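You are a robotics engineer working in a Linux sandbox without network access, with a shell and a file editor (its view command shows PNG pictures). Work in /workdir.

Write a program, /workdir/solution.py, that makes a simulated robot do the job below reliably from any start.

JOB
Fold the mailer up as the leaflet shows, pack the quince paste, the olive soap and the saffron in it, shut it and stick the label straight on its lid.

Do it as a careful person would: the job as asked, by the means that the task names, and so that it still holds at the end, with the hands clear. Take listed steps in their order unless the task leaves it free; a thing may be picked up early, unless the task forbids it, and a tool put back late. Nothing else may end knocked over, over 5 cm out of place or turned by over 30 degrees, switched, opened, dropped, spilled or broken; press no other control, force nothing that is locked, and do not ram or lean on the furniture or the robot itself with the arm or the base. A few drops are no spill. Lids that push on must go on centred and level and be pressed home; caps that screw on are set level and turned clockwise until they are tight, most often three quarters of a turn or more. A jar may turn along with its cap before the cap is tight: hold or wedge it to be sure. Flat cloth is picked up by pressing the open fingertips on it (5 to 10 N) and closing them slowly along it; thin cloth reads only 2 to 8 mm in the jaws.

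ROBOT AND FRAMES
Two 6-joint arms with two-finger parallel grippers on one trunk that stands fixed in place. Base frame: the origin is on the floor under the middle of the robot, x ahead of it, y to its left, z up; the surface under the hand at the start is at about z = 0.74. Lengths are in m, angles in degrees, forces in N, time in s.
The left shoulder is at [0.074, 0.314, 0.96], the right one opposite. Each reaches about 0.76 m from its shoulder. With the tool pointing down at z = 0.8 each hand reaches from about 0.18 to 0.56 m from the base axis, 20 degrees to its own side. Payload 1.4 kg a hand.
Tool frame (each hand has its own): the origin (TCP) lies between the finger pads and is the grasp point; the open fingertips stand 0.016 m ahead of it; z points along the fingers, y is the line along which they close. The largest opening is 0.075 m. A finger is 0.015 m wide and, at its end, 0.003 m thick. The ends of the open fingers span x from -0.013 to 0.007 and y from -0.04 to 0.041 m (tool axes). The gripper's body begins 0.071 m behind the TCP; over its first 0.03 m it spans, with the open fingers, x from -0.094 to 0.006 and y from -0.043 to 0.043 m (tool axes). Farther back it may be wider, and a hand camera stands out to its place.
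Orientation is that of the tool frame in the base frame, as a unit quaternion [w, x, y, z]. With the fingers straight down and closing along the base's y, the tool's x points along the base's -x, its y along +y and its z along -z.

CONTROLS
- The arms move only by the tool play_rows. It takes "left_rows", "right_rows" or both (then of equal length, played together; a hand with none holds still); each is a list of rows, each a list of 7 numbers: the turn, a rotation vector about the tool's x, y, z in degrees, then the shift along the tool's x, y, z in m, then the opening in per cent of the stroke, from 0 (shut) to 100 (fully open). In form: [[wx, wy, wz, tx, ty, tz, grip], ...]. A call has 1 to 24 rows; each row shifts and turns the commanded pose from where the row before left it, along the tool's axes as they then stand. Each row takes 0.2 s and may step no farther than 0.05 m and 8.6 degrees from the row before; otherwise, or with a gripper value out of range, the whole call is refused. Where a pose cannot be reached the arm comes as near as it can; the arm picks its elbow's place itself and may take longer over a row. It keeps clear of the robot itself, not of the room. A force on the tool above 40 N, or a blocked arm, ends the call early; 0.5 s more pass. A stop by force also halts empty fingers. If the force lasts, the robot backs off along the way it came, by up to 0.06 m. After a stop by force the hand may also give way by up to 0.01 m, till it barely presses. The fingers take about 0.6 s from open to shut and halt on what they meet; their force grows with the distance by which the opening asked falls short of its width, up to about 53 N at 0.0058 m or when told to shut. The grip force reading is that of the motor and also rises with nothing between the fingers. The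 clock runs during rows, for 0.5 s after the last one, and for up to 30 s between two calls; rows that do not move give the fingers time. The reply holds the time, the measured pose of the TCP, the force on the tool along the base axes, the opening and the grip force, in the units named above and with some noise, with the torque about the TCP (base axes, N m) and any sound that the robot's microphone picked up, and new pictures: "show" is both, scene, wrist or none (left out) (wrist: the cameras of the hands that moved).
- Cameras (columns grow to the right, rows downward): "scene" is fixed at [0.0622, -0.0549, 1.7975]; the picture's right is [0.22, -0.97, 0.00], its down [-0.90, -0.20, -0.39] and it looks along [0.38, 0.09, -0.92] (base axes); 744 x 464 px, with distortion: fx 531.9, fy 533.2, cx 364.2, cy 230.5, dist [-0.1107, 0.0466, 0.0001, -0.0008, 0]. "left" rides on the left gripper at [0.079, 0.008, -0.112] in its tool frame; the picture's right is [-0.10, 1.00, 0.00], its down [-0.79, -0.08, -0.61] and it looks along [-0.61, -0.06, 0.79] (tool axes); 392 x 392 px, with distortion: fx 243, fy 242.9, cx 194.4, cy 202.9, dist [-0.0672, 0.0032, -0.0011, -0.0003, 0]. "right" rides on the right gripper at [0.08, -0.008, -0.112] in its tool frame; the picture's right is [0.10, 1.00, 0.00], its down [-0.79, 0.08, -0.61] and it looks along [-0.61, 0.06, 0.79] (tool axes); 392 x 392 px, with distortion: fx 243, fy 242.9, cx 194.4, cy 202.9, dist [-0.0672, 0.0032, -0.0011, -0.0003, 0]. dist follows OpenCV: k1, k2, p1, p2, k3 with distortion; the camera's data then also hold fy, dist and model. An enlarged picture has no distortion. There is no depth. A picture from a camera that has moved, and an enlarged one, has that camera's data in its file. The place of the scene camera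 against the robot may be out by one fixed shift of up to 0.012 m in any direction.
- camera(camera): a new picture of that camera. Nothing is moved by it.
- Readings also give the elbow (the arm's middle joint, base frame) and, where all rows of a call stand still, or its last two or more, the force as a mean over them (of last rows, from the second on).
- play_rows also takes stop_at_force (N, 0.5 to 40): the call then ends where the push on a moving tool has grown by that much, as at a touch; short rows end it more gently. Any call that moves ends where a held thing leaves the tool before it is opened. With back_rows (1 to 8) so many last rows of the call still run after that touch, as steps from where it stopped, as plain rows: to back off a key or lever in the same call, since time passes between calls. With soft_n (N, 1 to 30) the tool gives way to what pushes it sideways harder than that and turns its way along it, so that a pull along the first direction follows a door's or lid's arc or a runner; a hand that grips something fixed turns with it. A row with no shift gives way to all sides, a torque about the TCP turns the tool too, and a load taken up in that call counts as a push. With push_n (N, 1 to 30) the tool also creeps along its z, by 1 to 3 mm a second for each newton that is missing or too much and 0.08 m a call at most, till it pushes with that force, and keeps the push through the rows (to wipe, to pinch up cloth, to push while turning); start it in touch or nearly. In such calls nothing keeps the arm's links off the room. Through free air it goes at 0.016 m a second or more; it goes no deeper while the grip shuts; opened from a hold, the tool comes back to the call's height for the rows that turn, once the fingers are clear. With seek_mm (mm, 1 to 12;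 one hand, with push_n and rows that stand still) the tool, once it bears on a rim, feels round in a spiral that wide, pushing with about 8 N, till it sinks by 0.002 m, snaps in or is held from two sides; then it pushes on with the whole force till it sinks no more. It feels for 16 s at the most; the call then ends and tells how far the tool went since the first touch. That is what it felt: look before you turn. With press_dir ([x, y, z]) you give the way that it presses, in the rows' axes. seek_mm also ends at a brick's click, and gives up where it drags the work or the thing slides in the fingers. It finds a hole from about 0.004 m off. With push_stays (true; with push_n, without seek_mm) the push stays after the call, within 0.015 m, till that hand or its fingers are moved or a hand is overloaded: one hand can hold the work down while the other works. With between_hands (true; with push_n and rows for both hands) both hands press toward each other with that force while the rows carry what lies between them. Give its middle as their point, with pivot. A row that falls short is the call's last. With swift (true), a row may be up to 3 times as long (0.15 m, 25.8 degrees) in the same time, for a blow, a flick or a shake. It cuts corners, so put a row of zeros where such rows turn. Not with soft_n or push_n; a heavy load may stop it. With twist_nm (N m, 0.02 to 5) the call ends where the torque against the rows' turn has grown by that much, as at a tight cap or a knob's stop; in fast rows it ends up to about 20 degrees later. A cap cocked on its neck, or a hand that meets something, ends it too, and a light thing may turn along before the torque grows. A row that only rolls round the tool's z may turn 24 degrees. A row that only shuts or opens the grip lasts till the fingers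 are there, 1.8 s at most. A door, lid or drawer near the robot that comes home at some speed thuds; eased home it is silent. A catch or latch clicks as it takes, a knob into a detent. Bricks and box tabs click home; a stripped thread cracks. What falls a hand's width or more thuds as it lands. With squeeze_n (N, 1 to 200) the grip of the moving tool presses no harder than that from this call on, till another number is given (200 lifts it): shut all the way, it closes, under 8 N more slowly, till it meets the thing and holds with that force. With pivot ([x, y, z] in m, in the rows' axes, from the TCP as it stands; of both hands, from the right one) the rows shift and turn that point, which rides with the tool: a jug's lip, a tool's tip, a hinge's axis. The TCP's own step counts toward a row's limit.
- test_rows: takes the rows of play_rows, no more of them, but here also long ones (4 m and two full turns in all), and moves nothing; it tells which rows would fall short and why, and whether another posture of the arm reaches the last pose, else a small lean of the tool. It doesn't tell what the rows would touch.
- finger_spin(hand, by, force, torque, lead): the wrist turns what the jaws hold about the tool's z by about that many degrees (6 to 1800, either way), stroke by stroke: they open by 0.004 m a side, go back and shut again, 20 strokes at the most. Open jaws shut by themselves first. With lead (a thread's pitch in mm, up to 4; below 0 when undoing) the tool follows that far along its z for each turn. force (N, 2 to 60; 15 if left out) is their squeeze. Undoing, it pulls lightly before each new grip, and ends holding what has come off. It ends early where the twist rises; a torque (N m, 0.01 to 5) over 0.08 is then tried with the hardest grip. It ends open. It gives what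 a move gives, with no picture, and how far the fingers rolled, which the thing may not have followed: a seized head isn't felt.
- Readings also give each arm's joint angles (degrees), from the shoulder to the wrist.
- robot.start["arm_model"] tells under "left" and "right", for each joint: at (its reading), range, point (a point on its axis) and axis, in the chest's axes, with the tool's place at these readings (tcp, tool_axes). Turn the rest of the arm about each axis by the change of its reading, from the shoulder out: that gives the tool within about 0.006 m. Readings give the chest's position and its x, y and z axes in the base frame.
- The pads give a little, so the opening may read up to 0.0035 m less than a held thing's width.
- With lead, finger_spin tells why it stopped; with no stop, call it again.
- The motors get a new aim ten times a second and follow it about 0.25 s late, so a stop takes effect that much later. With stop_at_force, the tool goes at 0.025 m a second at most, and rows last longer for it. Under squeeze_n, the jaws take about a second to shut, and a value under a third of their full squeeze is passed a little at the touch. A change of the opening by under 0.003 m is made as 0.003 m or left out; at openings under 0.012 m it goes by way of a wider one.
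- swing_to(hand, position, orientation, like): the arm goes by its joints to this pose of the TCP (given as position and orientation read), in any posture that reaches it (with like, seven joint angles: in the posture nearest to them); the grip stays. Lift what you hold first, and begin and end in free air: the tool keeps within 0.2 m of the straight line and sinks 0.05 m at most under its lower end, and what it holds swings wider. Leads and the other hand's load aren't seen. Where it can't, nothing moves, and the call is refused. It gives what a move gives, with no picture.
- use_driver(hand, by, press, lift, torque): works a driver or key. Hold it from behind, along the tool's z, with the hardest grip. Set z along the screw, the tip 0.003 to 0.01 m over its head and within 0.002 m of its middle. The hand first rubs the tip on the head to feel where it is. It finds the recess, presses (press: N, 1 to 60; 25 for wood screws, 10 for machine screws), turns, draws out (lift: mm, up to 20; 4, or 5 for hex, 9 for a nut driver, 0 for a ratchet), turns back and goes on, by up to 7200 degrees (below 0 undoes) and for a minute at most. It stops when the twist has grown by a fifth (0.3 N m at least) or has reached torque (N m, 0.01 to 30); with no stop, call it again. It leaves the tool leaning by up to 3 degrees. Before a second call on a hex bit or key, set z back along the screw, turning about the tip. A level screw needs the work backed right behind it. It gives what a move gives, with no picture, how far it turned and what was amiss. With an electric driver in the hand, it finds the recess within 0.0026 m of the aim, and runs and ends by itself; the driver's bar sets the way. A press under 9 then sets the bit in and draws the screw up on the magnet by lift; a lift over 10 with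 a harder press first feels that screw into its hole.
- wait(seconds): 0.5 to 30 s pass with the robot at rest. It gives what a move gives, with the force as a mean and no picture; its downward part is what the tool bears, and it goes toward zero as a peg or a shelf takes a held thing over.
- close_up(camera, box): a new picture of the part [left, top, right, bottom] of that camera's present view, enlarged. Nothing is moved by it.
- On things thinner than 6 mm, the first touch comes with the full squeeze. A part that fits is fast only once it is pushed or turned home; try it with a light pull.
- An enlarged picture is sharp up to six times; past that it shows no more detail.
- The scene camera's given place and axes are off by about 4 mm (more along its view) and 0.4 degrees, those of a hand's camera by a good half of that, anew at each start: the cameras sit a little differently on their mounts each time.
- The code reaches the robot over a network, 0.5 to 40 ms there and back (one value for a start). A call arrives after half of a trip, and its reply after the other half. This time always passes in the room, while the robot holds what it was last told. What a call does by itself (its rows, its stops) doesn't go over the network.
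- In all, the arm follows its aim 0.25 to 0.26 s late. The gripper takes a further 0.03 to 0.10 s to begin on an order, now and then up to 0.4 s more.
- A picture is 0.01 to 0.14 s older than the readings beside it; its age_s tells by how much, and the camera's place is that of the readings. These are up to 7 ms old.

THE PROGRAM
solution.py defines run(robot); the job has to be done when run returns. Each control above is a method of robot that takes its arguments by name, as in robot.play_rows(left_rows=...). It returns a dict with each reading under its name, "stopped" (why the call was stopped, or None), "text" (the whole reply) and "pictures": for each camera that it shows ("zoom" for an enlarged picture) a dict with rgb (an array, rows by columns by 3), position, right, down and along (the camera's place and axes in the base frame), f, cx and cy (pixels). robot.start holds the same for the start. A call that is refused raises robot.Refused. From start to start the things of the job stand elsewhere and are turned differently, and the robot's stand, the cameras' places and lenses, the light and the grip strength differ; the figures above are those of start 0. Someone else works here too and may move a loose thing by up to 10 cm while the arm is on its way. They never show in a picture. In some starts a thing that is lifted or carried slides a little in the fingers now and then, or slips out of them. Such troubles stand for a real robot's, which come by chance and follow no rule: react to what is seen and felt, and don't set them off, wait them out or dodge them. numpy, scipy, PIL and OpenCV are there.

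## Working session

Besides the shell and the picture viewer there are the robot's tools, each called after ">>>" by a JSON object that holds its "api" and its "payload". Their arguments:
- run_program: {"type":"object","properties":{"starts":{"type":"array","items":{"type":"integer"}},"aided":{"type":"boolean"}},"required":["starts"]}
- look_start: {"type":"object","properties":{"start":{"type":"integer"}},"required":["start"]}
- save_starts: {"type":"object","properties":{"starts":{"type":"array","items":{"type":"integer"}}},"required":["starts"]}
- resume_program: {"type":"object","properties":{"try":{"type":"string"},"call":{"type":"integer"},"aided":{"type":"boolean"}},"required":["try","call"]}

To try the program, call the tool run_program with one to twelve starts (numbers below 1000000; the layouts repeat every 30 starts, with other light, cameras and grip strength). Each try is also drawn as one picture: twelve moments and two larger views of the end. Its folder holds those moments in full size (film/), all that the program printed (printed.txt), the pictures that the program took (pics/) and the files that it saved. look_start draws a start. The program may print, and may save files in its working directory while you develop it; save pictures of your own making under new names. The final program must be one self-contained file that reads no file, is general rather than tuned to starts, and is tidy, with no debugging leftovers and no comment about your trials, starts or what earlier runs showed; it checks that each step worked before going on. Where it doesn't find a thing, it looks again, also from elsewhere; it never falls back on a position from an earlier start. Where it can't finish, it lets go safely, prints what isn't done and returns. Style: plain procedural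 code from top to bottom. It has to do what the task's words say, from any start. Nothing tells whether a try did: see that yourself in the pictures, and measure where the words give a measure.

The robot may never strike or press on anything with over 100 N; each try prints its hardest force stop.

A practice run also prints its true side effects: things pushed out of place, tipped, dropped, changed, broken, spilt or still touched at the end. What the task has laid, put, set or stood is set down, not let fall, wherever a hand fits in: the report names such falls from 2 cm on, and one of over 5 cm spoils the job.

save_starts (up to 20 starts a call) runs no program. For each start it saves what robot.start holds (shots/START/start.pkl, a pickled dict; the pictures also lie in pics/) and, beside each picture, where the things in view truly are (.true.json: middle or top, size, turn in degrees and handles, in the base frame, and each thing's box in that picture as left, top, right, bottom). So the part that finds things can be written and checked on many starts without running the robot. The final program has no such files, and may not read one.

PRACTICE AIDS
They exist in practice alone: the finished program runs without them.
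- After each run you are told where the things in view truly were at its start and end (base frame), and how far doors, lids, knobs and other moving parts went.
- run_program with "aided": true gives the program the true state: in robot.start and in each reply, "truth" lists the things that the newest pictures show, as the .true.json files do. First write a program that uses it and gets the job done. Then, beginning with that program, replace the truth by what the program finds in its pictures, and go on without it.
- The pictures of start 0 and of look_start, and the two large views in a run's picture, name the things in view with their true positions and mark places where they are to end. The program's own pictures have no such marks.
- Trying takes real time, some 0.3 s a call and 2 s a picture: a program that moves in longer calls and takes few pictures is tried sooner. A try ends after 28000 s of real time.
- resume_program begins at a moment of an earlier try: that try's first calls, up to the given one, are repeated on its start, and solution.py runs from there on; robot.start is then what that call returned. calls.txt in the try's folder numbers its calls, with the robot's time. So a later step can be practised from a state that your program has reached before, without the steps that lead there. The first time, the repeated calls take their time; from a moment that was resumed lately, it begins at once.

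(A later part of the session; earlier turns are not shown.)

```bash
cd /workdir; grep -E "FAIL|TROUBLE|PRINT|!!|Error" runs/115_start*/log.txt | grep -v click | cut -c10-230; echo; cat runs/115_start234/log.txt | cut -c1-220 | head -300
```

```text
start230/log.txt:.pick(olive soap,left,0,35,0) @103-119 TROUBLE stopped in row 6 (left hand): the held thing left the tool; the commanded pose is now the measured one M(423,75,-74.2) t0 mine[0.0,0.0,0.0] 
start230/log.txt:FAIL the back wall doesn't stay up ['fold_back_wall:1611'] @435
start230/log.txt:PRINT Trouble: the back wall doesn't stay up.
start230/log.txt:FAIL the back wall doesn't stay up ['fold_back_wall:1611'] @487
start230/log.txt:PRINT Trouble: the back wall doesn't stay up.
start230/log.txt:FAIL the left wing doesn't stay folded ['fold_wings:1924', 'fold:1529'] @1172
start230/log.txt:PRINT Trouble: the left wing doesn't stay folded.
start234/log.txt:.pick(olive soap,left,0,20,0) @109-125 TROUBLE stopped in row 6 (left hand): the held thing left the tool; the commanded pose is now the measured one M(430,116,-125.8) t0 mine[0.0,0.0,-0.0] 
start234/log.txt:..pick(saffron,right,270,15) @1099-1115 TROUBLE stopped in row 6 (right hand): the held thing left the tool; the commanded pose is now the measured one M(402,111,-107.8) t0 mine[1.8,-0.9,-0.7] ba89 fr90 L
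start234/log.txt:FAIL the right wing doesn't stay folded ['fold_wings:1924', 'fold:1529'] @1323
start234/log.txt:PRINT Trouble: the right wing doesn't stay folded.
start239/log.txt:..pick(quince paste,left,0,28) @749-765 TROUBLE stopped in row 6 (left hand): the held thing left the tool; the commanded pose is now the measured one M(401,114,-108.7) t0 mine[-0.2,-2.6,0.2] ba89 fr90 LB
start96/log.txt:FAIL the label is askew ['stick_label:2112'] @1207
start96/log.txt:PRINT Trouble: the label is askew.
start96/log.txt:FAIL the label is askew ['stick_label:2112'] @1265
start96/log.txt:PRINT Trouble: the label is askew.
start96/log.txt:FAIL the label is askew ['stick_label:2112'] @1323
start96/log.txt:PRINT Trouble: the label is askew.
start96/log.txt:TROUBLE gave up []

== 0 survey @0 0s real 0s cpu 0s
.sight(left) @12-36 47s 3 views miss[2.1 2.2 0.9] err[-0.3 -1.6  1.9  1.8 -0.6  0.6] [28.  1.  1.]
.sight(right) @36-60 80s 3 views miss[0.8 0.7 0.9] err[-0.4 -2.3  1.4  0.3  1.1  1.7] [14. 13. -4.]
== 1 clear_table @60 80s real 69s cpu 3s
.find(label) @60-70 92s (520,-244,-110.2) off[-0.8,-1.0,-0.3]
.find(olive soap) @70-80 103s (488,403,8.2) off[0.5,-1.5,-0.9]
.find(quince paste) @80-96 121s (341,294,93.8) off[0.6,-0.3,177.7]
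.find(saffron) @96-106 133s (344,-274,59.4) off[1.1,3.0,1.2]
.pick(olive soap,left,0,20,0) @109-125 TROUBLE stopped in row 6 (left hand): the held thing left the tool; the commanded pose is now the measured one M(430,116,-125.8) t0 mine[0.0,0.0,-0.0] 
.find(olive soap) @129-139 163s (488,402,2.4) off[1.0,-2.3,-5.7]
.find(quince paste) @139-165 192s (342,295,94.7) off[-0.1,0.8,178.6]
.find(saffron) @165-175 204s (344,-274,58.7) off[0.8,2.9,0.6]
.pick(olive soap,left,0,20,0) @178-194 218s True (490,405,8.2) in box[-269.7,-120.5,134.0] z0.86 t1
.find(olive soap) @206-216 238s (385,489,29.1) off[0.5,-4.3,-0.0]
.find(quince paste) @216-242 268s (341,294,96.0) off[1.1,-0.4,179.8]
.find(saffron) @242-252 280s (344,-274,58.7) off[1.2,3.0,0.6]
.pick(quince paste,left,0,20,0) @255-271 295s True (345,294,-82.8) in box[-94.6,-172.6,43.0] z0.857 t3
.find(olive soap) @283-293 317s (386,491,31.6) off[1.5,-3.3,2.5]
.find(quince paste) @293-303 329s (481,489,82.0) off[1.5,3.7,177.8]
.find(saffron) @303-313 341s (344,-274,59.1) off[1.1,2.8,0.9]
== 2 lay_out @313 341s real 299s cpu 7s
.drag((410,100,-77.8)) @328-338 376s M(398,104,-79.8) t0 mine[-6.2,33.6,-46.0] 
.drag((410,100,-32.2)) @348-358 404s M(405,112,-41.8) t0 mine[1.0,-12.5,-38.4] 
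.drag((410,100,0.0)) @368-378 432s M(418,115,-13.8) t0 mine[-11.0,-8.6,-28.6] 
.drag((410,100,0.0)) @388-398 460s M(414,106,-2.8) t0 mine[3.6,6.7,-11.7] 
.sight(left) @408-432 502s 6 views miss[2.3 1.5 2.  3.3 1.5 2.1] err[-1.1 -1.   2.4  0.8 -0.9 -0.1] [27. -3.  6.]
.sight(right) @432-456 534s 6 views miss[1.  2.2 1.4 2.4 1.2 1.2] err[-0.3 -1.5  1.1 -0.3  1.1  1.8] [13.  9. -1.]
== 3 lift_flaps @456 534s real 496s cpu 13s
.break_crease(front,-0.045,0.0643) @456-474 555s M(415,105,-1.8) t0 mine[-1.3,-1.4,-1.0] fr24
.see @479 lrs [-1.3,-1.4,-1.0]->[-2.4,-0.4,-0.6] m0.02 *fr19/24
.break_crease(tuck,0.0,0.0589) @479-497 581s M(415,108,-1.8) t0 mine[-2.2,-3.4,-0.6] fr24 tu25
.see @502 lrs [-2.2,-3.4,-0.6]->[-1.7,-1.2,-0.2] m0.03 *tu25/25
== 4 fold_back_wall @502 584s real 571s cpu 23s
.raise_back() @502-520 612s M(415,109,-2.8) t0 mine[-1.6,-2.2,0.8] ba44 fr24 tu14
.crease_back() @520-547 643s M(416,109,-3.8) t0 mine[-2.6,-2.3,1.8] ba94 fr24 LBE-40 li-11 RBE-40 tu13
.see @552 lrs [-2.6,-2.3,1.8]->[-1.4,2.4,0.4] m0.01 *ba100/94 *li-19/-11 *tu15/13 *LBE-39/-40 *RBE-54/-40
== 5 fold_front_wall @552 646s real 667s cpu 28s
.push_front_wall() @552-575 680s M(417,110,-3.8) t0 mine[-2.3,1.3,0.4] ba90 fr88 LBE-40 LFE-32 li-11 RBE-40 RFE-32 tu13
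.see @580 lrs [-2.3,1.3,0.4]->[0.1,-0.8,0.0] m0.04 *fr87/88
== 6 turn_to_robot @580 683s real 717s cpu 33s
.pinch(left,0.045,0.35) @580-586 692s M(417,110,-3.8) t0 mine[0.1,-0.8,0.0] ba89 fr86 LBE-40 LFE-32 li-11 RBE-40 RFE-32 tu13
.carry((420,150,-98.0)) @586-588 697s M(421,151,-97.8) t0 mine[2.1,-1.8,-0.2] ba89 fr88 LBE-40 LFE-32 li-11 RBE-40 RFE-32 tu13
== 7 fold_right_side @588 697s real 737s cpu 33s
..see @601 lrs [0.5,-6.0,-1.2]->[0.2,-2.6,-0.3] m0.02 
..pinch(left) @601-607 717s M(424,150,-96.8) t0 mine[1.0,-1.5,-0.3] ba88 fr85 LBE-40 LFE-32 li-11 RBE-40 RFE-32 tu13
..carry((420,150,-98.0)) @607-609 721s M(421,151,-97.8) t0 mine[0.9,-3.0,-0.4] ba88 fr88 LBE-40 LFE-32 li-11 RBE-40 RFE-32 tu13
.hand_over(left,(420,150,-98.0)) @588-609 721s M(421,151,-97.8) t0 mine[0.9,-3.0,-0.4] ba88 fr88 LBE-40 LFE-32 li-11 RBE-40 RFE-32 tu13
.see @612 rs [0.9,-3.0,-0.4]->[0.6,0.3,-0.4] m0.01 *RBE-40/-40 *RFE-0/-32
.push_ear(right,back) @612-645 750s M(421,151,-97.8) t0 mine[0.6,0.3,-0.4] ba81 fr89 LBE-40 LFE-32 li-11 RBE82 RFE-32 tu13
.see @648 rs [-0.1,0.4,-0.2]->[2.1,0.5,-0.3] m0.01 LBE-47/-40 *RBE79/82 RFE-1/-32
.push_ear(right,front) @648-677 776s M(421,151,-97.8) t0 mine[2.1,0.5,-0.3] ba81 fr89 LBE-40 LFE-32 li-11 RBE82 RFE-33 tu13
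.see @680 rs [2.2,0.0,-0.4]->[2.2,1.2,-0.6] m0.01 *RFE-1/-33
.push_ear(right,front) @680-709 801s M(421,151,-97.8) t0 mine[2.2,1.2,-0.6] ba81 fr89 LBE-40 LFE-32 li-11 RBE82 RFE-33 tu13
.see @712 rs [2.2,1.2,-0.6]->[1.8,0.0,-0.4] m0.01 LBE-48/-40 *RFE88/-33
.stand_back_wall_up(right) @712-718 812s M(421,151,-97.8) t0 mine[1.8,0.0,-0.4] ba86 fr89 LBE-40 LFE-32 li-11 RBE82 RFE-33 tu13
.roll_side(right) @718-746 833s M(424,157,-96.8) t0 mine[4.3,0.9,-1.0] ba85 fr89 LBE-40 LFE-33 li-11 RBE89 RFE-64 RI72 RO89 RT85 tu13
  !! 775 latch_side:1819  heard: click, click 
.latch_side(right) @746-779 861s M(423,156,-97.8) t0 mine[3.1,1.8,0.0] ba87 fr89 LBE-40 LFE-33 li-11 RBE89 RFE-68 RI100 RO90 RT80 tu13
== 8 fold_left_side @779 861s real 1110s cpu 49s
..see @792 lrs [2.7,-2.3,-1.0]->[0.9,-3.7,-0.8] m0.02 li-17/-11 RFE90/-67
..pinch(right) @792-798 880s M(423,155,-97.8) t0 mine[0.4,0.3,0.2] ba87 fr89 LBE-40 LFE-33 li-11 RBE90 RFE-67 RI100 RO90 RT80 tu13
..carry((420,110,-86.0)) @798-800 884s M(420,109,-85.8) t0 mine[1.9,0.6,0.1] ba88 fr90 LBE-40 LFE-33 li-11 RBE90 RFE-68 RI100 RO90 RT80 tu13
.hand_over(right,(420,110,-86.0)) @779-800 884s M(420,109,-85.8) t0 mine[1.9,0.6,0.1] ba88 fr90 LBE-40 LFE-33 li-11 RBE90 RFE-68 RI100 RO90 RT80 tu13
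.see @803 ls [1.9,0.6,0.1]->[-0.1,-1.9,0.4] m0.02 *LBE-29/-40 *LFE-31/-33 RFE90/-68
.push_ear(left,back) @803-836 913s M(420,109,-85.8) t0 mine[-0.1,-1.9,0.4] ba88 fr90 LBE94 LFE-32 li-11 RBE90 RFE-68 RI100 RO90 RT80 tu13
.see @839 ls [-0.6,-1.4,0.4]->[0.1,-2.8,-0.1] m0.01 *LBE95/94 RFE90/-68
.push_ear(left,front) @839-870 940s M(420,109,-85.8) t0 mine[0.1,-2.8,-0.1] ba88 fr90 LBE94 LFE81 li-11 RBE90 RFE-68 RI100 RO90 RT80 tu13
.see @873 ls [0.2,-2.8,-0.2]->[-0.4,-4.1,-0.1] m0.01 *LFE81/81 RFE90/-68
.stand_back_wall_up(left) @873-879 951s M(420,109,-85.8) t0 mine[-0.4,-4.1,-0.1] ba88 fr90 LBE94 LFE81 li-10 RBE90 RFE-68 RI100 RO90 RT80 tu13
.roll_side(left) @879-907 972s M(420,107,-85.8) t0 mine[-2.1,-5.9,0.1] ba88 fr90 LBE93 LFE90 LI51 LO90 LT99 li-10 RBE90 RFE-68 RI100 RO90 RT80 tu13
  !! 936 latch_side:1819  heard: click, click 
.latch_side(left) @907-940 1000s M(421,108,-85.8) t0 mine[-1.2,-6.9,0.1] ba89 fr89 LBE90 LFE90 LI99 LO90 LT80 li-12 RBE90 RFE-68 RI100 RO90 RT80 tu13
== 9 pack_cartons @940 1000s real 1463s cpu 63s
..see @953 lrs [-1.1,-5.9,0.1]->[1.4,-2.2,-0.9] m0.03 RFE90/-68
..pinch(right) @953-959 1019s M(416,107,-86.8) t0 mine[0.7,1.8,0.1] ba89 fr90 LBE90 LFE90 LI99 LO90 LT80 li-12 RBE90 RFE-68 RI100 RO90 RT80 tu13
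..carry((400,120,-112.0)) @959-961 1023s M(400,120,-111.8) t0 mine[5.0,-0.6,-0.4] ba89 fr90 LBE90 LFE90 LI99 LO90 LT80 li-12 RBE90 RFE-68 RI100 RO90 RT80 tu13
.hand_over(right,(400,120,-112.0)) @940-961 1023s M(400,120,-111.8) t0 mine[5.0,-0.6,-0.4] ba89 fr90 LBE90 LFE90 LI99 LO90 LT80 li-12 RBE90 RFE-68 RI100 RO90 RT80 tu13
..find(olive soap) @969-979 1043s (385,491,33.5) off[0.5,-2.9,4.3]
..see @985 rs [-4.0,-5.9,-4.4]->[2.1,-2.6,-0.4] m0.04 RFE90/-68
..pick(olive soap,left,0,28) @985-1001 1064s True (382,491,28.2) in box[-356.5,-135.8,136.0] z0.861 t0
..stow(olive soap,left,0,28,(-0.032, -0.032, -0.032)) @1001-1023 1083s True (415,138,-17.8) in box[-30.6,3.7,90.0] z0.752 t0
.pack(olive soap,(-0.032, -0.032, -0.032)) @969-1023 1083s M(402,110,-107.8) t0 mine[2.1,-2.6,-0.4] ba89 fr90 LBE90 LFE90 LI99 LO90 LT80 li-11 RBE90 RFE-68 RI100 RO90 RT80 tu13
..find(quince paste) @1023-1033 1095s (481,489,82.0) off[2.1,3.4,177.8]
..see @1039 rs [2.1,-2.6,-0.4]->[5.3,-4.4,-1.1] m0.04 RFE90/-68
..pick(quince paste,left,0,28) @1039-1055 1116s True (479,487,-96.8) in box[-382.7,-42.3,11.0] z0.856 t1
..stow(quince paste,left,0,28,(0.026, 0.026, 0.006)) @1055-1079 1138s True (401,97,161.2) in box[13.6,3.4,-91.0] z0.752 t0
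.pack(quince paste,(0.026, 0.026, 0.006)) @1023-1079 1138s M(402,111,-107.8) t0 mine[6.2,-4.1,-1.1] ba89 fr90 LBE90 LFE90 LI99 LO90 LT80 li-11 RBE90 RFE-68 RI100 RO90 RT80 tu13
..find(saffron) @1079-1089 1150s (344,-274,58.7) off[1.2,3.2,0.6]
..see @1099 ls [6.2,-4.1,-1.1]->[1.8,-0.9,-0.7] m0.04 RFE90/-68
..pick(saffron,right,270,15) @1099-1115 TROUBLE stopped in row 6 (right hand): the held thing left the tool; the commanded pose is now the measured one M(402,111,-107.8) t0 mine[1.8,-0.9,-0.7] ba89 fr90 LBE90 LFE90 LI99 
..find(saffron) @1121-1131 1194s (321,-267,111.7) off[2.7,1.4,-1.4]
..see @1141 ls [1.8,-0.9,-0.7]->[1.6,-1.0,-0.5] m0.03 RFE90/-68
..pick(saffron,right,270,15) @1141-1157 1221s True (322,-269,113.2) in box[386.4,40.4,-139.0] z0.86 t1
..stow(saffron,right,270,15,(0.048, 0.056, 0.044)) @1157-1179 1242s True (387,64,161.2) in box[49.0,1.2,-91.0] z0.751 t0
.pack(saffron,(0.048, 0.056, 0.044)) @1079-1179 1242s M(401,111,-107.8) t0 mine[1.3,-0.0,-0.5] ba89 fr89 LBE90 LFE90 LI99 LO90 LT80 li-11 RBE90 RFE-68 RI100 RO90 RT80 tu13
== 10 fold_wings @1179 1242s real 1734s cpu 81s
..see @1186 lrs [1.3,-0.0,-0.5]->[3.9,-4.4,-1.3] m0.03 RFE90/-68
..pinch(right) @1186-1192 1257s M(397,111,-108.8) t0 mine[2.7,-0.5,-0.3] ba89 fr89 LBE90 LFE90 LI99 LO90 LT80 li-11 RBE90 RFE-68 RI100 RO90 RT80 tu13
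..carry((410,70,-78.0)) @1192-1194 1261s M(407,73,-77.8) t0 mine[4.6,0.2,0.1] ba89 fr90 LBE90 LFE90 LI99 LO90 LT80 li-11 RBE90 RFE-68 RI100 RO90 RT80 tu13
.hand_over(right,(410,70,-78.0)) @1179-1194 1261s M(407,73,-77.8) t0 mine[4.6,0.2,0.1] ba89 fr90 LBE90 LFE90 LI99 LO90 LT80 li-11 RBE90 RFE-68 RI100 RO90 RT80 tu13
.see @1197 ls [4.6,0.2,0.1]->[2.1,-2.7,0.6] m0.03 RFE90/-68
.push_wing(left) @1197-1232 1298s M(407,73,-77.8) t0 mine[2.1,-2.7,0.6] ba90 fr90 LBE90 LFE90 LI99 LO90 LT80 LW100 li-11 RBE90 RFE-68 RI100 RO90 RT80 tu6
.see @1235 ls [2.2,-1.6,0.5]->[-0.5,-2.0,-0.3] m0.02 tu13/6 RFE90/-68 *LW105/100
..see @1248 lrs [-0.5,-2.0,-0.3]->[3.9,-1.8,0.3] m0.05 RFE90/-68
..pinch(left) @1248-1254 1322s M(406,73,-77.8) t0 mine[4.1,-0.8,0.3] ba90 fr90 LBE90 LFE90 LI99 LO90 LT80 LW100 li-11 RBE90 RFE-68 RI100 RO90 RT80 tu13
..carry((410,100,-98.0)) @1254-1256 1326s M(408,105,-97.8) t0 mine[5.2,-1.8,-0.7] ba90 fr90 LBE90 LFE90 LI99 LO90 LT80 LW100 li-11 RBE90 RFE-68 RI100 RO90 RT80 tu13
.hand_over(left,(410,100,-98.0)) @1235-1256 1326s M(408,105,-97.8) t0 mine[5.2,-1.8,-0.7] ba90 fr90 LBE90 LFE90 LI99 LO90 LT80 LW100 li-11 RBE90 RFE-68 RI100 RO90 RT80 tu13
.see @1259 rs [5.2,-1.8,-0.7]->[-0.1,-1.1,-0.5] m0.02 RFE90/-68
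.push_wing(right) @1259-1294 1363s M(408,105,-97.8) t0 mine[-0.1,-1.1,-0.5] ba90 fr90 LBE90 LFE90 LI99 LO90 LT80 LW100 li-11 RBE90 RFE-68 RI100 RO90 RT80 RW100 tu7
.see @1297 rs [-0.7,-0.6,-0.3]->[1.5,-1.2,-0.5] m0.03 RFE90/-68 *RW36/100
.push_wing(right) @1297-1320 1388s M(408,105,-97.8) t0 mine[1.5,-1.2,-0.5] ba91 fr90 LBE90 LFE90 LI99 LO90 LT80 LW100 li-10 RBE90 RFE-68 RI100 RO90 RT80 RW103 tu7
.see @1323 rs [0.9,-0.2,-0.5]->[2.2,-0.9,-0.7] m0.03 RFE90/-68 *RW36/103
FAIL the right wing doesn't stay folded ['fold_wings:1924', 'fold:1529'] @1323
PRINT Trouble: the right wing doesn't stay folded.
.withdraw() @1324-1340 1409s M(408,106,-97.8) t0 mine[3.2,-0.8,-0.7] ba91 fr90 LBE90 LFE90 LI99 LO90 LT80 LW100 li-10 RBE90 RFE-68 RI100 RO90 RT80 RW103 tu13
.see @1347 lrs [3.2,-0.8,-0.7]->[3.0,-2.9,-1.4] m0.02 *li-9/-10 *tu9/13 RFE90/-69 *LW101/100 *RW100/103
== 11 shut_lid @1347 1415s real 2153s cpu 108s
..see @1354 lrs [3.0,-2.9,-1.4]->[1.5,-4.8,-0.8] m0.02 RFE90/-69
..pinch(left) @1354-1360 1432s M(404,106,-97.8) t0 mine[0.9,-0.8,-0.8] ba91 fr90 LBE90 LFE90 LI99 LO90 LT80 LW100 li-10 RBE90 RFE-69 RI100 RO90 RT80 RW103 tu13
..carry((410,100,-90.0)) @1360-1362 1436s M(412,101,-89.8) t0 mine[1.1,-4.1,-0.3] ba91 fr90 LBE90 LFE90 LI99 LO90 LT80 LW100 li-10 RBE90 RFE-69 RI100 RO90 RT80 RW103 tu13
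.hand_over(left,(410,100,-90.0)) @1347-1362 1436s M(412,101,-89.8) t0 mine[1.1,-4.1,-0.3] ba91 fr90 LBE90 LFE90 LI99 LO90 LT80 LW100 li-10 RBE90 RFE-69 RI100 RO90 RT80 RW103 tu13
.see @1365 rs [1.1,-4.1,-0.3]->[-3.6,-3.9,-0.4] m0.02 RFE90/-69
.bend_tuck() @1365-1373 1452s M(412,101,-89.8) t0 mine[-3.6,-3.9,-0.4] ba91 fr90 LBE90 LFE90 LI99 LO90 LT80 LW100 li-16 RBE90 RFE-69 RI100 RO90 RT80 RW103 tu106
.take_over_tuck() @1379-1391 1468s M(412,100,-89.8) t0 mine[-4.6,-3.9,-0.4] ba90 fr90 LBE90 LFE90 LI99 LO90 LT80 LW100 li-6 RBE90 RFE-69 RI100 RO90 RT80 RW102 tu110
.lower_lid() @1391-1401 1481s M(409,98,-87.8) t0 mine[-6.6,-0.7,-2.4] ba91 fr89 LBE90 LFE90 LI99 LO90 LT80 LW99 li91 RBE90 RFE-69 RI100 RO90 RT80 RW102 tu88
.press_lid() @1401-1405 1486s M(409,98,-87.8) t0 mine[-6.6,-0.7,-2.4] ba91 fr89 LBE90 LFE90 LI99 LO90 LT80 LW99 li91 RBE90 RFE-69 RI100 RO90 RT80 RW102 tu88
.see @1412 lrs [-6.6,-0.7,-2.4]->[-3.2,-5.2,-0.9] m0.03 *li93/91 RFE90/-68
== 12 stick_label @1412 1492s real 2303s cpu 120s
..find(label) @1419-1429 1518s (520,-244,-110.2) off[-0.8,-1.2,-0.3]
.take_label() @1419-1450 1538s M(409,98,-87.8) t0 mine[-3.2,-5.2,-0.9] ba91 fr89 LBE90 LFE90 LI99 LO90 LT80 LW99 li91 RBE90 RFE-68 RI100 RO90 RT80 RW102 tu88 label[12.8,-6.5,-0.0] z[0.848, 0.896] t35
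.lay_label(-15) @1450-1481 1565s M(408,97,-87.8) t0 mine[-4.2,-4.2,-0.9] ba91 fr89 LBE90 LFE90 LI99 LO90 LT80 LW99 li91 RBE90 RFE-68 RI100 RO90 RT80 RW102 tu88 label[15.8,-6.6,-1.0] z[0.804, 0.808] t3
.press_label() @1481-1501 1593s M(408,97,-87.8) t0 mine[-4.2,-4.2,-0.9] ba91 fr89 LBE90 LFE90 LI99 LO90 LT80 LW99 li92 RBE90 RFE-68 RI100 RO90 RT80 RW102 tu88 label[15.8,-6.6,-1.0] z[0.804, 0.808] t3
== end @1506 1599s real 2441s cpu 121s M(408,97,-87.8) t0 mine[-4.2,-4.2,-0.9] ba91 fr89 LBE90 LFE90 LI99 LO90 LT80 LW99 li92 RBE90 RFE-68 RI100 RO90 RT80 RW102 tu88
```

```bash
cd /workdir; cat src/6_fold.py
```

```text
# ---------------------------------------------------------------- laying the blank out

WORK_PLACES = [level(x, y, 0) for x in (0.41, 0.395) for y in (0.10, 0.08, 0.12)]
MOST_TURN = 48
ROOM = cv2.distanceTransform(1 - blank_mask(0, 0.4, 0.002), cv2.DIST_L2, 5) * 0.002
FINGERS = np.array([(x, y, -d) for d in np.arange(0, 0.07, 0.002) for x in np.linspace(0.006, -0.008 - 0.67 * d, 5)
                    for y in np.array([-1, 1]) * np.interp(d, [0, 0.03, 0.07], [0.003, 0.007, 0.022])])


def room_round(M, obstacles):
    """How near the flat blank at M comes to the obstacles."""
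    cells = apply(np.linalg.inv(M), obstacles)[:, 1::-1] / 0.002 + 200
    return ROOM[tuple(np.int32(np.clip(cells, 0, 400)).T)].min()


def next_place(home, obstacles):
    """Where one stroke should take the blank: on towards home, and clear of the obstacles."""
    def cost(goal):
        lack = sum(max(margin - room_round(M, obstacles), 0) for M in between(S["M"], goal, 5))
        distance, angle = apart(goal, home)
        return 4 * lack + distance * np.interp(angle, [10, 40], [1, 0.4]) + 0.003 * angle
    margin = np.clip(room_round(home, obstacles) - 0.002, 0.002, 0.02)
    yaw = yaw_of(S["M"])
    turns = np.clip(-yaw, -MOST_TURN, MOST_TURN) * np.array([1, 0.6, 0.3, 0])
    goals = [level(x, y, yaw + turn) for x in np.arange(0.32, 0.48, 0.015) for y in np.arange(0.0, 0.21, 0.02)
             for turn in turns]
    return min((goal for goal in goals if apart(S["M"], goal)[0] < 0.13), key=cost)


def drag(goal, force=8):
    """Slides and turns the blank with a fingertip of each hand pressed on it; as they slip, they turn farther."""
    start, turn = S["M"], np.clip(1.5 * yaw_of(np.linalg.inv(S["M"]) @ goal), -MOST_TURN, MOST_TURN)
    goal = level(*goal[:2, 3], yaw_of(start) + turn)
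    ahead, down, ways = np.clip(0.38 - min(start[0, 3], goal[0, 3]), 0, 0.05), [], []
    for hand in HANDS:
        spot = start[:3, :3].T @ rot(UP, 12 - turn / 2) @ [ahead, -0.095 * SIGN[hand], CARD / 2]
        points = np.array([apply(M, spot) for M in [start, *between(start, goal, 8)]])
        out = (points - shoulder(hand)) * [1, 1, 0]
        lean = max(0.1, 3 * (np.linalg.norm(out, axis=1).max() - 0.44))
        R = tool_axes(lean * unit(out.mean(0)) + 0.1 * SIGN[hand] * Y - UP, -X)
        down.append(resting(frame(R, points[0])))
        ways.append([(resting(frame(R, b)), force * (0.55 * start[:3, :3].T @ unit(b - a) - UP))
                     for a, b in zip(points, points[1:])])
    fly("left", *(raised(T, 0.04) for T in down), gap=0.0)
    go("left", *([T, (T, -force * UP)] for T in down))
    go("left", *ways, step=0.012, hold=2)
    go("left", *([aimed(hand), raised(aimed(hand), 0.04)] for hand in HANDS), step=0.02)
    park()


def lies_near(M, distance, angle):
    return np.all(np.less(apart(S["M"], M), (distance, angle)))


def lay_out():
    """Brings the blank to the work place, its lid to the left, and refines the arms' calibration there."""
    obstacles = np.vstack([find_leaflet(), *(rim(*thing) for thing in S["things"].values())])
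    home = min(WORK_PLACES, key=lambda M: apart(M, WORK_PLACES[0])[0] - 4 * min(room_round(M, obstacles), 0.014))
    find_blank()
    for _ in range(14):
        goal = next_place(home, obstacles)
        if lies_near(home, 0.015, 7) or lies_near(goal, 0.015, 7):
            break
        drag(goal)
        if find_blank() and lies_near(home, 0.03, 10):
            break
    require(lies_near(home, 0.03, 10), "the blank can't be brought to the work place")
    for hand in HANDS:
        sight(hand, VIEWS[3:])


# ---------------------------------------------------------------- the front and back walls

def press(hand, spot, pointing, force, via=(0, -0.02, 0.06), camera=-X):
    """Holds the card down with the shut fingers."""
    T = resting(at(spot, pointing, camera))
    fly(hand, shifted(T, via), gap=0.0)
    go(hand, [raised(T, 0.01), T, (raised(T, -0.001), -force * UP)], step=0.015)


def clear_of_body(hand, x):
    """This place across the blank, or one farther out if the blank lies so near that the arm would meet the robot."""
    return x + np.clip(0.395 + S[hand]["errors"][6] - S["M"][0, 3], 0, 0.04)


def unpress(hand, via=(0, -0.02, 0.07)):
    T = aimed(hand)
    go(hand, [T, raised(T, 0.012), shifted(T, via)], step=0.025)


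def against(name, angles, spot, R):
    """The pose in which the shut fingers just touch the panel's outer face at spot, and the way into that face."""
    F = panel_frames({**S["angles"], **angles})[name]
    points = FINGERS @ (F[:3, :3].T @ R).T + [*spot, 0]
    depth = max(p[2] for p in points if within(name, p)) + CARD / 2
    return S["M"] @ frame(R, apply(F, [*spot, -depth])), F[:3, 2]


def sweep(name, spot, keys, axes, step=8):
    """A way that pushes a panel round its crease; each key is its angle, the force and what `axes` takes."""
    keys, way = np.array(keys, float), []
    for a, b in zip(keys, keys[1:]):
        for angle, force, *attitude in np.linspace(a, b, int(abs(b[0] - a[0]) / step) + 2)[bool(way):]:
            T, inward = against(name, {name: angle}, spot, axes(*attitude))
            way.append((T, force * inward))
    return way


def break_crease(name, along, length, hand="left", angle=55):
    """Lifts a flat flap: one finger pins its crease, the other grips its edge, and the hand rolls over."""
    _, point, axis, _ = PANELS[name]
    out, crease = np.cross(UP, axis), point + along * X
    pointing, arm = -UP - 0.05 * out, S[hand]
    inner = -np.sign(tool_axes(pointing, -X)[:, 1] @ out)

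    def astride(gap, height):
        return finger(at(crease + (gap / 2 - 0.0005) * out + height * UP, pointing, -X), x=-0.001)

    def rolled(degrees):
        load = np.interp(degrees, [20, 45], [1, 0.55]) * (-22 * UP - out)
        return turned(astride(length, 0), crease - 0.002 * out, axis, degrees), load
    wide = min(length + 0.011, STROKE)
    fly(hand, astride(wide - 0.007, 0.03), gap=wide)
    arm["contact"] = np.array([-0.001, 0, 0])
    low = astride(wide - 0.007, 0)
    go(hand, [raised(low, 0.007), raised(low, 0.003), low, (low, -UP), (low, -12 * UP)])
    arm["contact"] = np.array([-0.001, inner * length / 4, 0])
    go(hand, (astride(length, 0), -14 * UP), gap=0.0, squeeze_n=8, hold=2)
    go(hand, rolled(0), squeeze_n=12, hold=2)
    arm["contact"] = np.array([-0.001, inner * (length / 2 + 0.002), 0])
    go(hand, [rolled(b) for b in (0, 3, 6, 9, 12, 14)])
    go(hand, [rolled(b) for b in (14, 14, 17, 20, 23, 26, 30, *np.linspace(35, angle, 4))], squeeze_n=18, hold=3)
    go(hand, turned(astride(length + 0.008, 0.003), crease, axis, angle), gap=STROKE, squeeze_n=200, hold=1)
    arm["contact"] = np.zeros(3)
    fly(hand, turned(astride(length + 0.008, 0.06), crease, axis, angle / 2))
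    stand_by()


def fold(name, usual, least, action, tries=3):
    """Repeats the action till the crease is seen to rest at the least angle; `usual` is where it is looked for."""
    for _ in range(tries):
        if S["angles"].setdefault(name, 0) < least:
            action()
            see({name: usual})
    require(S["angles"][name] >= least, f"the {name} doesn't stay folded")


def lift_flaps():
    """Leaves the front wall and the tuck flap standing off the table, so that a finger can get under them."""
    fold("front", 22, 15, lambda: break_crease("front", -0.045, 0.0643), tries=5)
    fold("tuck", 20, 14, lambda: break_crease("tuck", 0.0, 0.0589), tries=5)


def behind_back(radius, angle, force, inward=0.0, steep=0.55):
    """The left fingers at this radius and angle from the back wall's crease, pushing round it."""
    r = rot(X, angle) @ Y
    return at([0.02, 0.054, 0] + radius * r, [0.4, -0.75, -steep], -X), force * np.cross(X, r) - inward * r


def tuck_grip(back, tuck, radius=0.033, lid=0.0):
    """The left hand's pose that pinches the tuck flap from its free edge."""
    F = panel_frames({"back": back, "lid": lid, "tuck": tuck})["tuck"]
    return S["M"] @ F @ frame(tool_axes([0.5, -0.87, 0], -X), [-0.015, 0.2237 + radius, 0])


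def pinch_tuck():
    back, lid, tuck = (S["angles"].get(name, 0.0) for name in ("back", "lid", "tuck"))
    end = tuck_grip(back, 30, lid=lid)
    way = [frame(end[:3, :3], tuck_grip(back, tuck, radius, lid)[:3, 3]) for radius in (0.095, 0.07, 0.052)]
    fly("left", raised(way[0], 0.015), gap=0.026)
    go("left", [way[0], way[1], (way[2], NO_FORCE, 0.026), (end, NO_FORCE, 0.018)], hold=1)
    go("left", end, gap=0.0, squeeze_n=200, hold=1)
    require(opening("left") > 0.001, "the tuck flap is not between the fingers")


def raise_back():
    """Draws the tuck flap up and pulls the lid taut by it, so that only the back wall's crease gives."""
    def drawn(angle, pull=0.0, bend=0.0, gap=0.0):
        r = rot(X, angle) @ Y
        return tuck_grip(angle, np.interp(angle, [0, 60], [30, 5])), pull * r + bend * np.cross(X, r), gap
    start = max(S["angles"].get("back", 0.0) + 0.6 * S["angles"].get("lid", 0.0), 0.0)
    press("right", (-0.02, 0.022, CARD / 2), [0.05, 0.6, -0.8], 20)
    pinch_tuck()
    arc = [drawn(angle, 5, 1.7) for angle in np.linspace(start + 12, 102, 10)]
    go("left", [drawn(start, 3), drawn(start + 4, 5, 0.5), *arc], (aimed("right"), -20 * UP - 2 * Y), step=0.016,
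       hold=3)
    require(opening("left") > 0.001, "the tuck flap has left the fingers")
    go("left", [drawn(90, 1, 0.7), drawn(75, 0, 0.3), drawn(55)], step=0.025)
    go("left", [drawn(55, gap=0.02)] * 2 + [backed(drawn(55)[0], 0.045)], step=0.02)
    S["angles"].update(back=52, lid=0, tuck=15)


def crease_back():
    """Bends the back wall far over, so that it springs back to upright."""
    fly("left", behind_back(0.25, 33, 0, 0, 0.4)[0], gap=0.0)
    go("left", [behind_back(0.14, 28, 0, 0, 0.3), behind_back(0.054, 36, 0, 0, 0.3)], step=0.025)
    x = clear_of_body("right", -0.04)
    if S["right"]["push"].any():
        unpress("right", (0, -0.03, 0.02))
    else:
        fly("right", at([x, -0.06, 0.09], [0.45, 0.7, -0.63], -X))
    press("right", (x, -0.03, CARD / 2), [0.45, 0.7, -0.63], 14, (0, -0.005, 0.02))
    go("left", [behind_back(0.054, 80, 2.5, 1, 0.4), behind_back(0.054, 100, 4.5, 1, 0.55),
                *(behind_back(0.055, angle, 4.5, 1, 0.8) for angle in (115, 125, 132))])
    go("left", [behind_back(0.057, 138, 8, 1, 0.8), behind_back(0.057, 147, 16, -2, 0.9)], (aimed("right"), -6 * UP),
       step=0.004, hold=3)
    for force in (20, 24, 28):
        go("left", behind_back(0.057, 150, force, -3, 0.9), hold=5)
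        if fingertip("left")[2] < 0.027:
            break
    pause(4)
    go("left", [behind_back(0.055, angle, force, 0, 0.7)
                for angle, force in ((140, 4), (125, 2), (110, 1), (95, 0), (80, 0), (70, 0))], step=0.012)
    go("left", backed(aimed("left"), 0.08), step=0.03)
    unpress("right")
    stand_by()


def fold_back_wall():
    S["angles"] = {"back": 0, "lid": 0, **S["angles"]}
    if S["angles"]["back"] < 42:
        if S["angles"]["back"] + S["angles"]["lid"] < 8:
            lift_flaps()
        raise_back()
    crease_back()
    see({"back": 88, "lid": -12, "tuck": 15, "left back ear": -35, "right back ear": -35})
    require(S["angles"]["back"] > 65, "the back wall doesn't stay up")


def pass_the_lid():
    """Takes the left hand over the upright lid if it is behind it."""
    if fingertip("left")[1] > 0.12:
        fly("left", [at([-0.1, 0.22, 0.27], [0.5, -0.2, -0.8], -X), at([-0.1, -0.01, 0.25], [0.5, 0, -0.8], -X)])


def push_front_wall(top=148):
    """Holds the floor down and bends the front wall far over, so that it springs back to upright."""
    def way(keys, step=8):
        return sweep("front", (0.05, -0.108), keys, lambda y, z: tool_axes([0.1, y, z], -X), step)
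    start, steep, flat = S["angles"]["front"], (0.57, -0.82), (0.75, -0.66)
    pass_the_lid()
    press("left", (-0.035, 0.018, CARD / 2), [0.4, 0.08, -0.85], 22)
    rising = way([(start, 0, *steep), (start + 20, 3.5, *steep), (max(70, start + 30), 4.5, *steep),
                  (133, 4.5, *flat)], 6)
    fly("right", shifted(rising[0][0], [0, -0.015, 0.05]), gap=0.0)
    go("right", [shifted(rising[0][0], -0.014 * Y), rising[0][0]], step=0.012)
    go("right", rising)
    go("right", way([(133, 4.5, *flat), (140, 9, *flat), (top, 18, *flat)], 4), (aimed("left"), -10 * UP), hold=3)
    pause(3)
    go("right", way([(top, 14, *flat), (138, 4, *flat), (100, 0, *flat), (65, 0, *flat)], 15), step=0.012)
    go("right", backed(aimed("right"), 0.07), step=0.03)
    unpress("left", (0, -0.02, 0.1))
    fly("left", at([-0.13, -0.01, 0.26], [0.5, 0, -0.8], -X), standby("right"), hold=1)


def fold_front_wall():
    S["angles"].update({"left front ear": -28, "right front ear": -28})
    fold("front", 86, 68, push_front_wall, tries=2)


# ---------------------------------------------------------------- holding and carrying the mailer

def pinch(hand, x=0.055, lean=0.6, wall=88, height=0.036):
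    """Takes hold of the front wall, which the hand will keep at the angle `wall` once the mailer is set down."""
    s = SIGN[hand]

    def grip(angle):
        on_blank = frame(tool_axes([-s * lean, 1, 0], s * X), [s * x, -0.054 - height, 0])
        return panel_frames({"front": angle})["front"] @ on_blank
    loose = grip(S["angles"]["front"])
    fly(hand, shifted(S["M"] @ loose, [0, -0.007, 0.06]), gap=0.034)
    go(hand, S["M"] @ loose, step=0.015)
    go(hand, S["M"] @ loose, gap=0.0, squeeze_n=200, hold=1)
    require(opening(hand) > 0.001, "the front wall is not between the fingers")
    S["held"], S["angles"]["front"] = (hand, loose, grip(wall)), wall


def follow():
    """Takes the mailer's pose from the hand that holds it."""
    hand, _, firm = S["held"]
    T = pose(hand)
    yaw = yaw_of(T @ np.linalg.inv(firm))
    S["M"] = level(*(T[:3, 3] - rot(UP, yaw) @ firm[:3, 3])[:2], yaw)


def carry(goal, rise=0.01):
    """Carries the mailer just clear of the table and holds it down at the goal."""
    hand, loose, firm = S["held"]
    way = [raised(M @ loose, rise) for M in [S["M"], *between(S["M"], goal, 8)]]
    down = [raised(goal @ loose, 0.004), goal @ loose, *((goal @ firm, -force * UP) for force in (1, 4, 8))]
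    go(hand, [aimed(hand), *way, *down], step=0.015, turn=6, hold=1)
    require(opening(hand) > 0.001, "the mailer has left the fingers")
    follow()


def let_go():
    hand, _, firm = S["held"]
    go(hand, S["M"] @ firm)
    go(hand, aimed(hand), gap=0.019, hold=1)
    go(hand, backed(aimed(hand), 0.06), step=0.025)
    S["held"] = None


def hand_over(hand, goal, **grip):
    """Lets the mailer go, looks where it stands, takes it with this hand and sets it down at the goal."""
    if S["held"]:
        let_go()
    stand_by()
    see()
    pinch(hand, **grip)
    carry(goal)


def turn_to_robot():
    pass_the_lid()
    pinch("left", 0.045, 0.35)
    carry(level(0.42, 0.15, -98))


# ---------------------------------------------------------------- the ears and the side walls

def leaning(s, outward, back, camera):
    """Tool axes for the mailer's side s: the hand leans outward and to the back; camera is that one's bearing."""
    mirror = np.array([s, 1, 1])
    return tool_axes(-mirror * [*np.tan(np.radians([outward, back])), 1], mirror * (rot(UP, camera) @ X))


def push_ear(hand, wall):
    """Bends an ear far in, so that it springs back to square."""
    s, name = SIGN[hand], f"{hand} {wall} ear"
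    start = S["angles"][name]
    if wall == "back":
        spot, first = (0.124 * s, 0.071), (50, -5, 272) if start < 10 else (48, -30, 250)
        keys = [(20, 2, 52, -10, 260), (45, 2.3, 48, -30, 250), (65, 2.5, 45, -38, 250), (100, 2.6, 38, -48, 250),
                (125, 2.7, 36, -50, 258), (155, 2.8, 30, -50, 268)]
    else:
        spot, first = (0.125 * s, -0.087), (34, -7, 330)
        keys = [(20, 2, *first), (65, 2.3, *first), (110, 2.3, *first), (150, 2.3, *first)]
    forth = [(start - 18, 0, *first), (start, 0, *first), *(key for key in keys if key[0] > start + 10)]
    back = [keys[-1], *((angle, 0, *attitude) for angle, _, *attitude in keys[-2::-1] if angle > 60)]
    way = sweep(name, spot, forth, lambda *attitude: leaning(s, *attitude))
    fly(hand, shifted(backed(way[0][0], 0.035), [0.01 * s, 0, 0.03]), gap=0.0)
    go(hand, way[0][0], step=0.02)
    go(hand, way, step=0.01, feel=hand)
    pause(2)
    go(hand, sweep(name, spot, back, lambda *attitude: leaning(s, *attitude), 15), step=0.015)
    go(hand, backed(aimed(hand), 0.06), step=0.03)
    fly(hand, standby(hand), hold=1)


def fold_ears(hand):
    ears = [f"{hand} {wall} ear" for wall in ("back", "front")]
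    see({ear: S["angles"][ear] for ear in ears})
    for ear in ears:
        fold(ear, 87, 66, lambda: push_ear(hand, ear.split()[1]), tries=2)


def stand_back_wall_up(hand):
    """Draws the lid forward by its wing; the back wall has to be upright for a side to close over its ear."""
    s, start = SIGN[hand], np.clip(S["angles"]["back"] + S["angles"]["lid"] / 2 - 12, 60, 72)
    way = [against(f"{hand} wing", {"back": angle, "lid": -10}, (0.127 * s, 0.178), leaning(s, 54, -18, 284))[0]
           for angle in np.linspace(start, 90, 5)]
    fly(hand, shifted(way[0], [0.035 * s, 0, 0.02]), gap=0.0)
    go(hand, way, step=0.015, hold=1)
    go(hand, [way[0], shifted(way[0], [0.035 * s, 0, 0.02])], step=0.012)


def roll_side(hand):
    """Tips the mailer to get under its side flap, pushes that up, and rolls it in over the ears with open jaws."""
    s, (holder, _, firm) = SIGN[hand], S["held"]

    def tip(x, z, lean, force=(0, 0), gap=0.0, y=-0.008):
        R = leaning(s, lean, np.interp(lean, [15, 45], [-26, -15]), np.interp(lean, [40, 48], [270, 290]))
        T = finger(S["M"] @ frame(R, [s * x, y, z]), y=-np.sign(R[0, 1]) * s * gap / 2)
        return T, np.array([s * force[0], 0, force[1]]), gap

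    def circling(centre, radius, angle, lean, force, gap=0.0, back=0.0):
        c, d = cos_sin(angle)
        return tip(centre[0] + radius * c, centre[1] + radius * d, lean, (-force * d - back, force * c), gap)

    def rolled(angle, lean, back=4):
        radius = np.interp(angle, [160, 220], [0.04, 0.046])
        gap = (0.008 - radius * cos_sin(angle)[0]) / cos_sin(lean)[0]
        return circling((0.088, 0.067), radius, angle, lean, 4, min(gap, STROKE), back)

    def tipped(angle):
        return turned(S["M"] @ firm, -0.093 * s * X, -s * Y, angle), -6 * UP
    outer, top, inner = (S["angles"].setdefault(f"{hand} {part}", 0) for part in ("outer", "top", "inner"))
    rising = [((0.093, 0), 0.104, angle, lean, 1.2, gap) for angle, lean, gap in (
        (38, 48, 0), (50, 48, 0), (62, 48, 0), (72, 47, 0.03), (82, 45, 0.06), (92, 44, STROKE))]
    over = [((0.089, 0.067), 0.04, angle, 44, force, STROKE)
            for angle, force in ((105, 2), (120, 3), (135, 3.5), (150, 4))]
    fly(hand, tip(0.24, 0.046, 48, y=-0.022)[0], gap=0.0)
    if top + inner > 70:
        rising = []
        over = [((0.088 + out, 0.067 + out / 3), 0.04, 162, 44, 0, gap, back)
                for out, gap, back in ((0.06, STROKE, 0), (0.03, STROKE, 0), *[(0, 0.064, 1)] * 4)]
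        go(hand, [tip(0.2, 0.11, 46, gap=STROKE), circling(*over[0])], step=0.015)
    elif outer > 28:
        go(hand, tip(0.195, 0.025, 48), step=0.015)
    else:
        go(holder, [tipped(angle) for angle in (0, 5, 10, 16)], step=0.015, hold=1)
        require(pose(holder)[2, 3] > aimed(holder)[2, 3] - 0.003, "the mailer doesn't tip")
        go(hand, tip(0.198, 0.042, 48, y=-0.015), step=0.015)
        go(hand, [tip(0.194, 0.046, 48, (0, 0.5)), tip(0.192, 0.05, 48, (0, 1)), tip(0.19, 0.053, 48, (-0.5, 1.2)),
                  tip(0.187, 0.055, 48, (-0.5, 1.2))],
           [tipped(11), tipped(7), tipped(3), (S["M"] @ firm, s * X - 10 * UP)], step=0.003)
    follow()
    rising, over = ([circling(*key) for key in keys] for keys in (rising, over))
    go(hand, rising + over, (S["M"] @ firm, 2 * s * X - 11 * UP), step=0.006, feel=hand)
    go(hand, [rolled(*key) for key in (
        (162, 44, 1), (174, 42, 2), (186, 38, 3), (198, 31), (210, 24), (222, 16), (235, 8, 3))], step=0.005)


def clicked(side):
    """Whether a click has been heard since the rolling of this side began."""
    return S["clicks"] > S[side].get("clicks", np.inf)


def latch_side(hand):
    """Squeezes the rolled side upright, then draws it down in a light grip till its tabs click into their slots."""
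    s = SIGN[hand]

    def jaws(z, force, gap, lean=0):
        place = [s * (0.0947 - max(gap, 0.01) / 2), -0.008, z]
        return S["M"] @ frame(leaning(s, lean, -26, 270), place), -s * X * (gap > 0.015) - force * UP, gap
    go(hand, jaws(0.014, 2, 0.037), (aimed(OTHER[hand]), -12 * UP), step=0.004, hold=1, squeeze_n=200)
    pause(3)
    moves = [([jaws(0.015, -0.5, gap)], 200) for gap in np.arange(0.0305, 0.014, -0.0031)]
    for lean in (0, -8) * 7:
        moves += [([jaws(0.017, 0, 0)] * 3, 200), ([jaws(0.017, 0, 0.014)] * 2 + [jaws(0.034, 0, 0.014)], 200),
                  ([jaws(0.034, 0, 0)] * 4 + [jaws(0.034, 4, 0), jaws(0.018, 5, 0, lean)], 4)]
    for way, squeeze in moves:
        if not clicked(hand) and opening(hand) > 0.004:
            go(hand, way, step=0.003, hold=1, squeeze_n=squeeze)
    free = jaws(0.02, 0, 0)[0]
    go(hand, [(free, NO_FORCE, 0.026)] * 3 + [raised(free, 0.072)], step=0.025, squeeze_n=200)
    fly(hand, standby(hand), hold=1)
    require(clicked(hand), f"the {hand} side's tabs don't click")


def fold_side(hand, goal, **grip):
    """Folds the ears of one side in and rolls the side over them, while the other hand holds the mailer at the goal."""
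    if not clicked(hand):
        hand_over(OTHER[hand], goal, **grip)
        if S["angles"].get(f"{hand} outer", 0) < 28:
            fold_ears(hand)
        stand_back_wall_up(hand)
        S[hand]["clicks"] = S["clicks"]
        roll_side(hand)
        S["angles"].update({f"{hand} outer": 52, f"{hand} top": 54, f"{hand} inner": 62})
        latch_side(hand)
    S["latched"].append(hand)
    S["angles"].update({"back": 90, "front": 90, f"{hand} front ear": 90, f"{hand} back ear": 90,
                        f"{hand} outer": 90, f"{hand} top": 80, f"{hand} inner": 99})


def fold_right_side():
    fold_side("right", level(0.42, 0.15, -98))


def fold_left_side():
    fold_side("left", level(0.42, 0.11, -86), x=0.045, wall=90)
```

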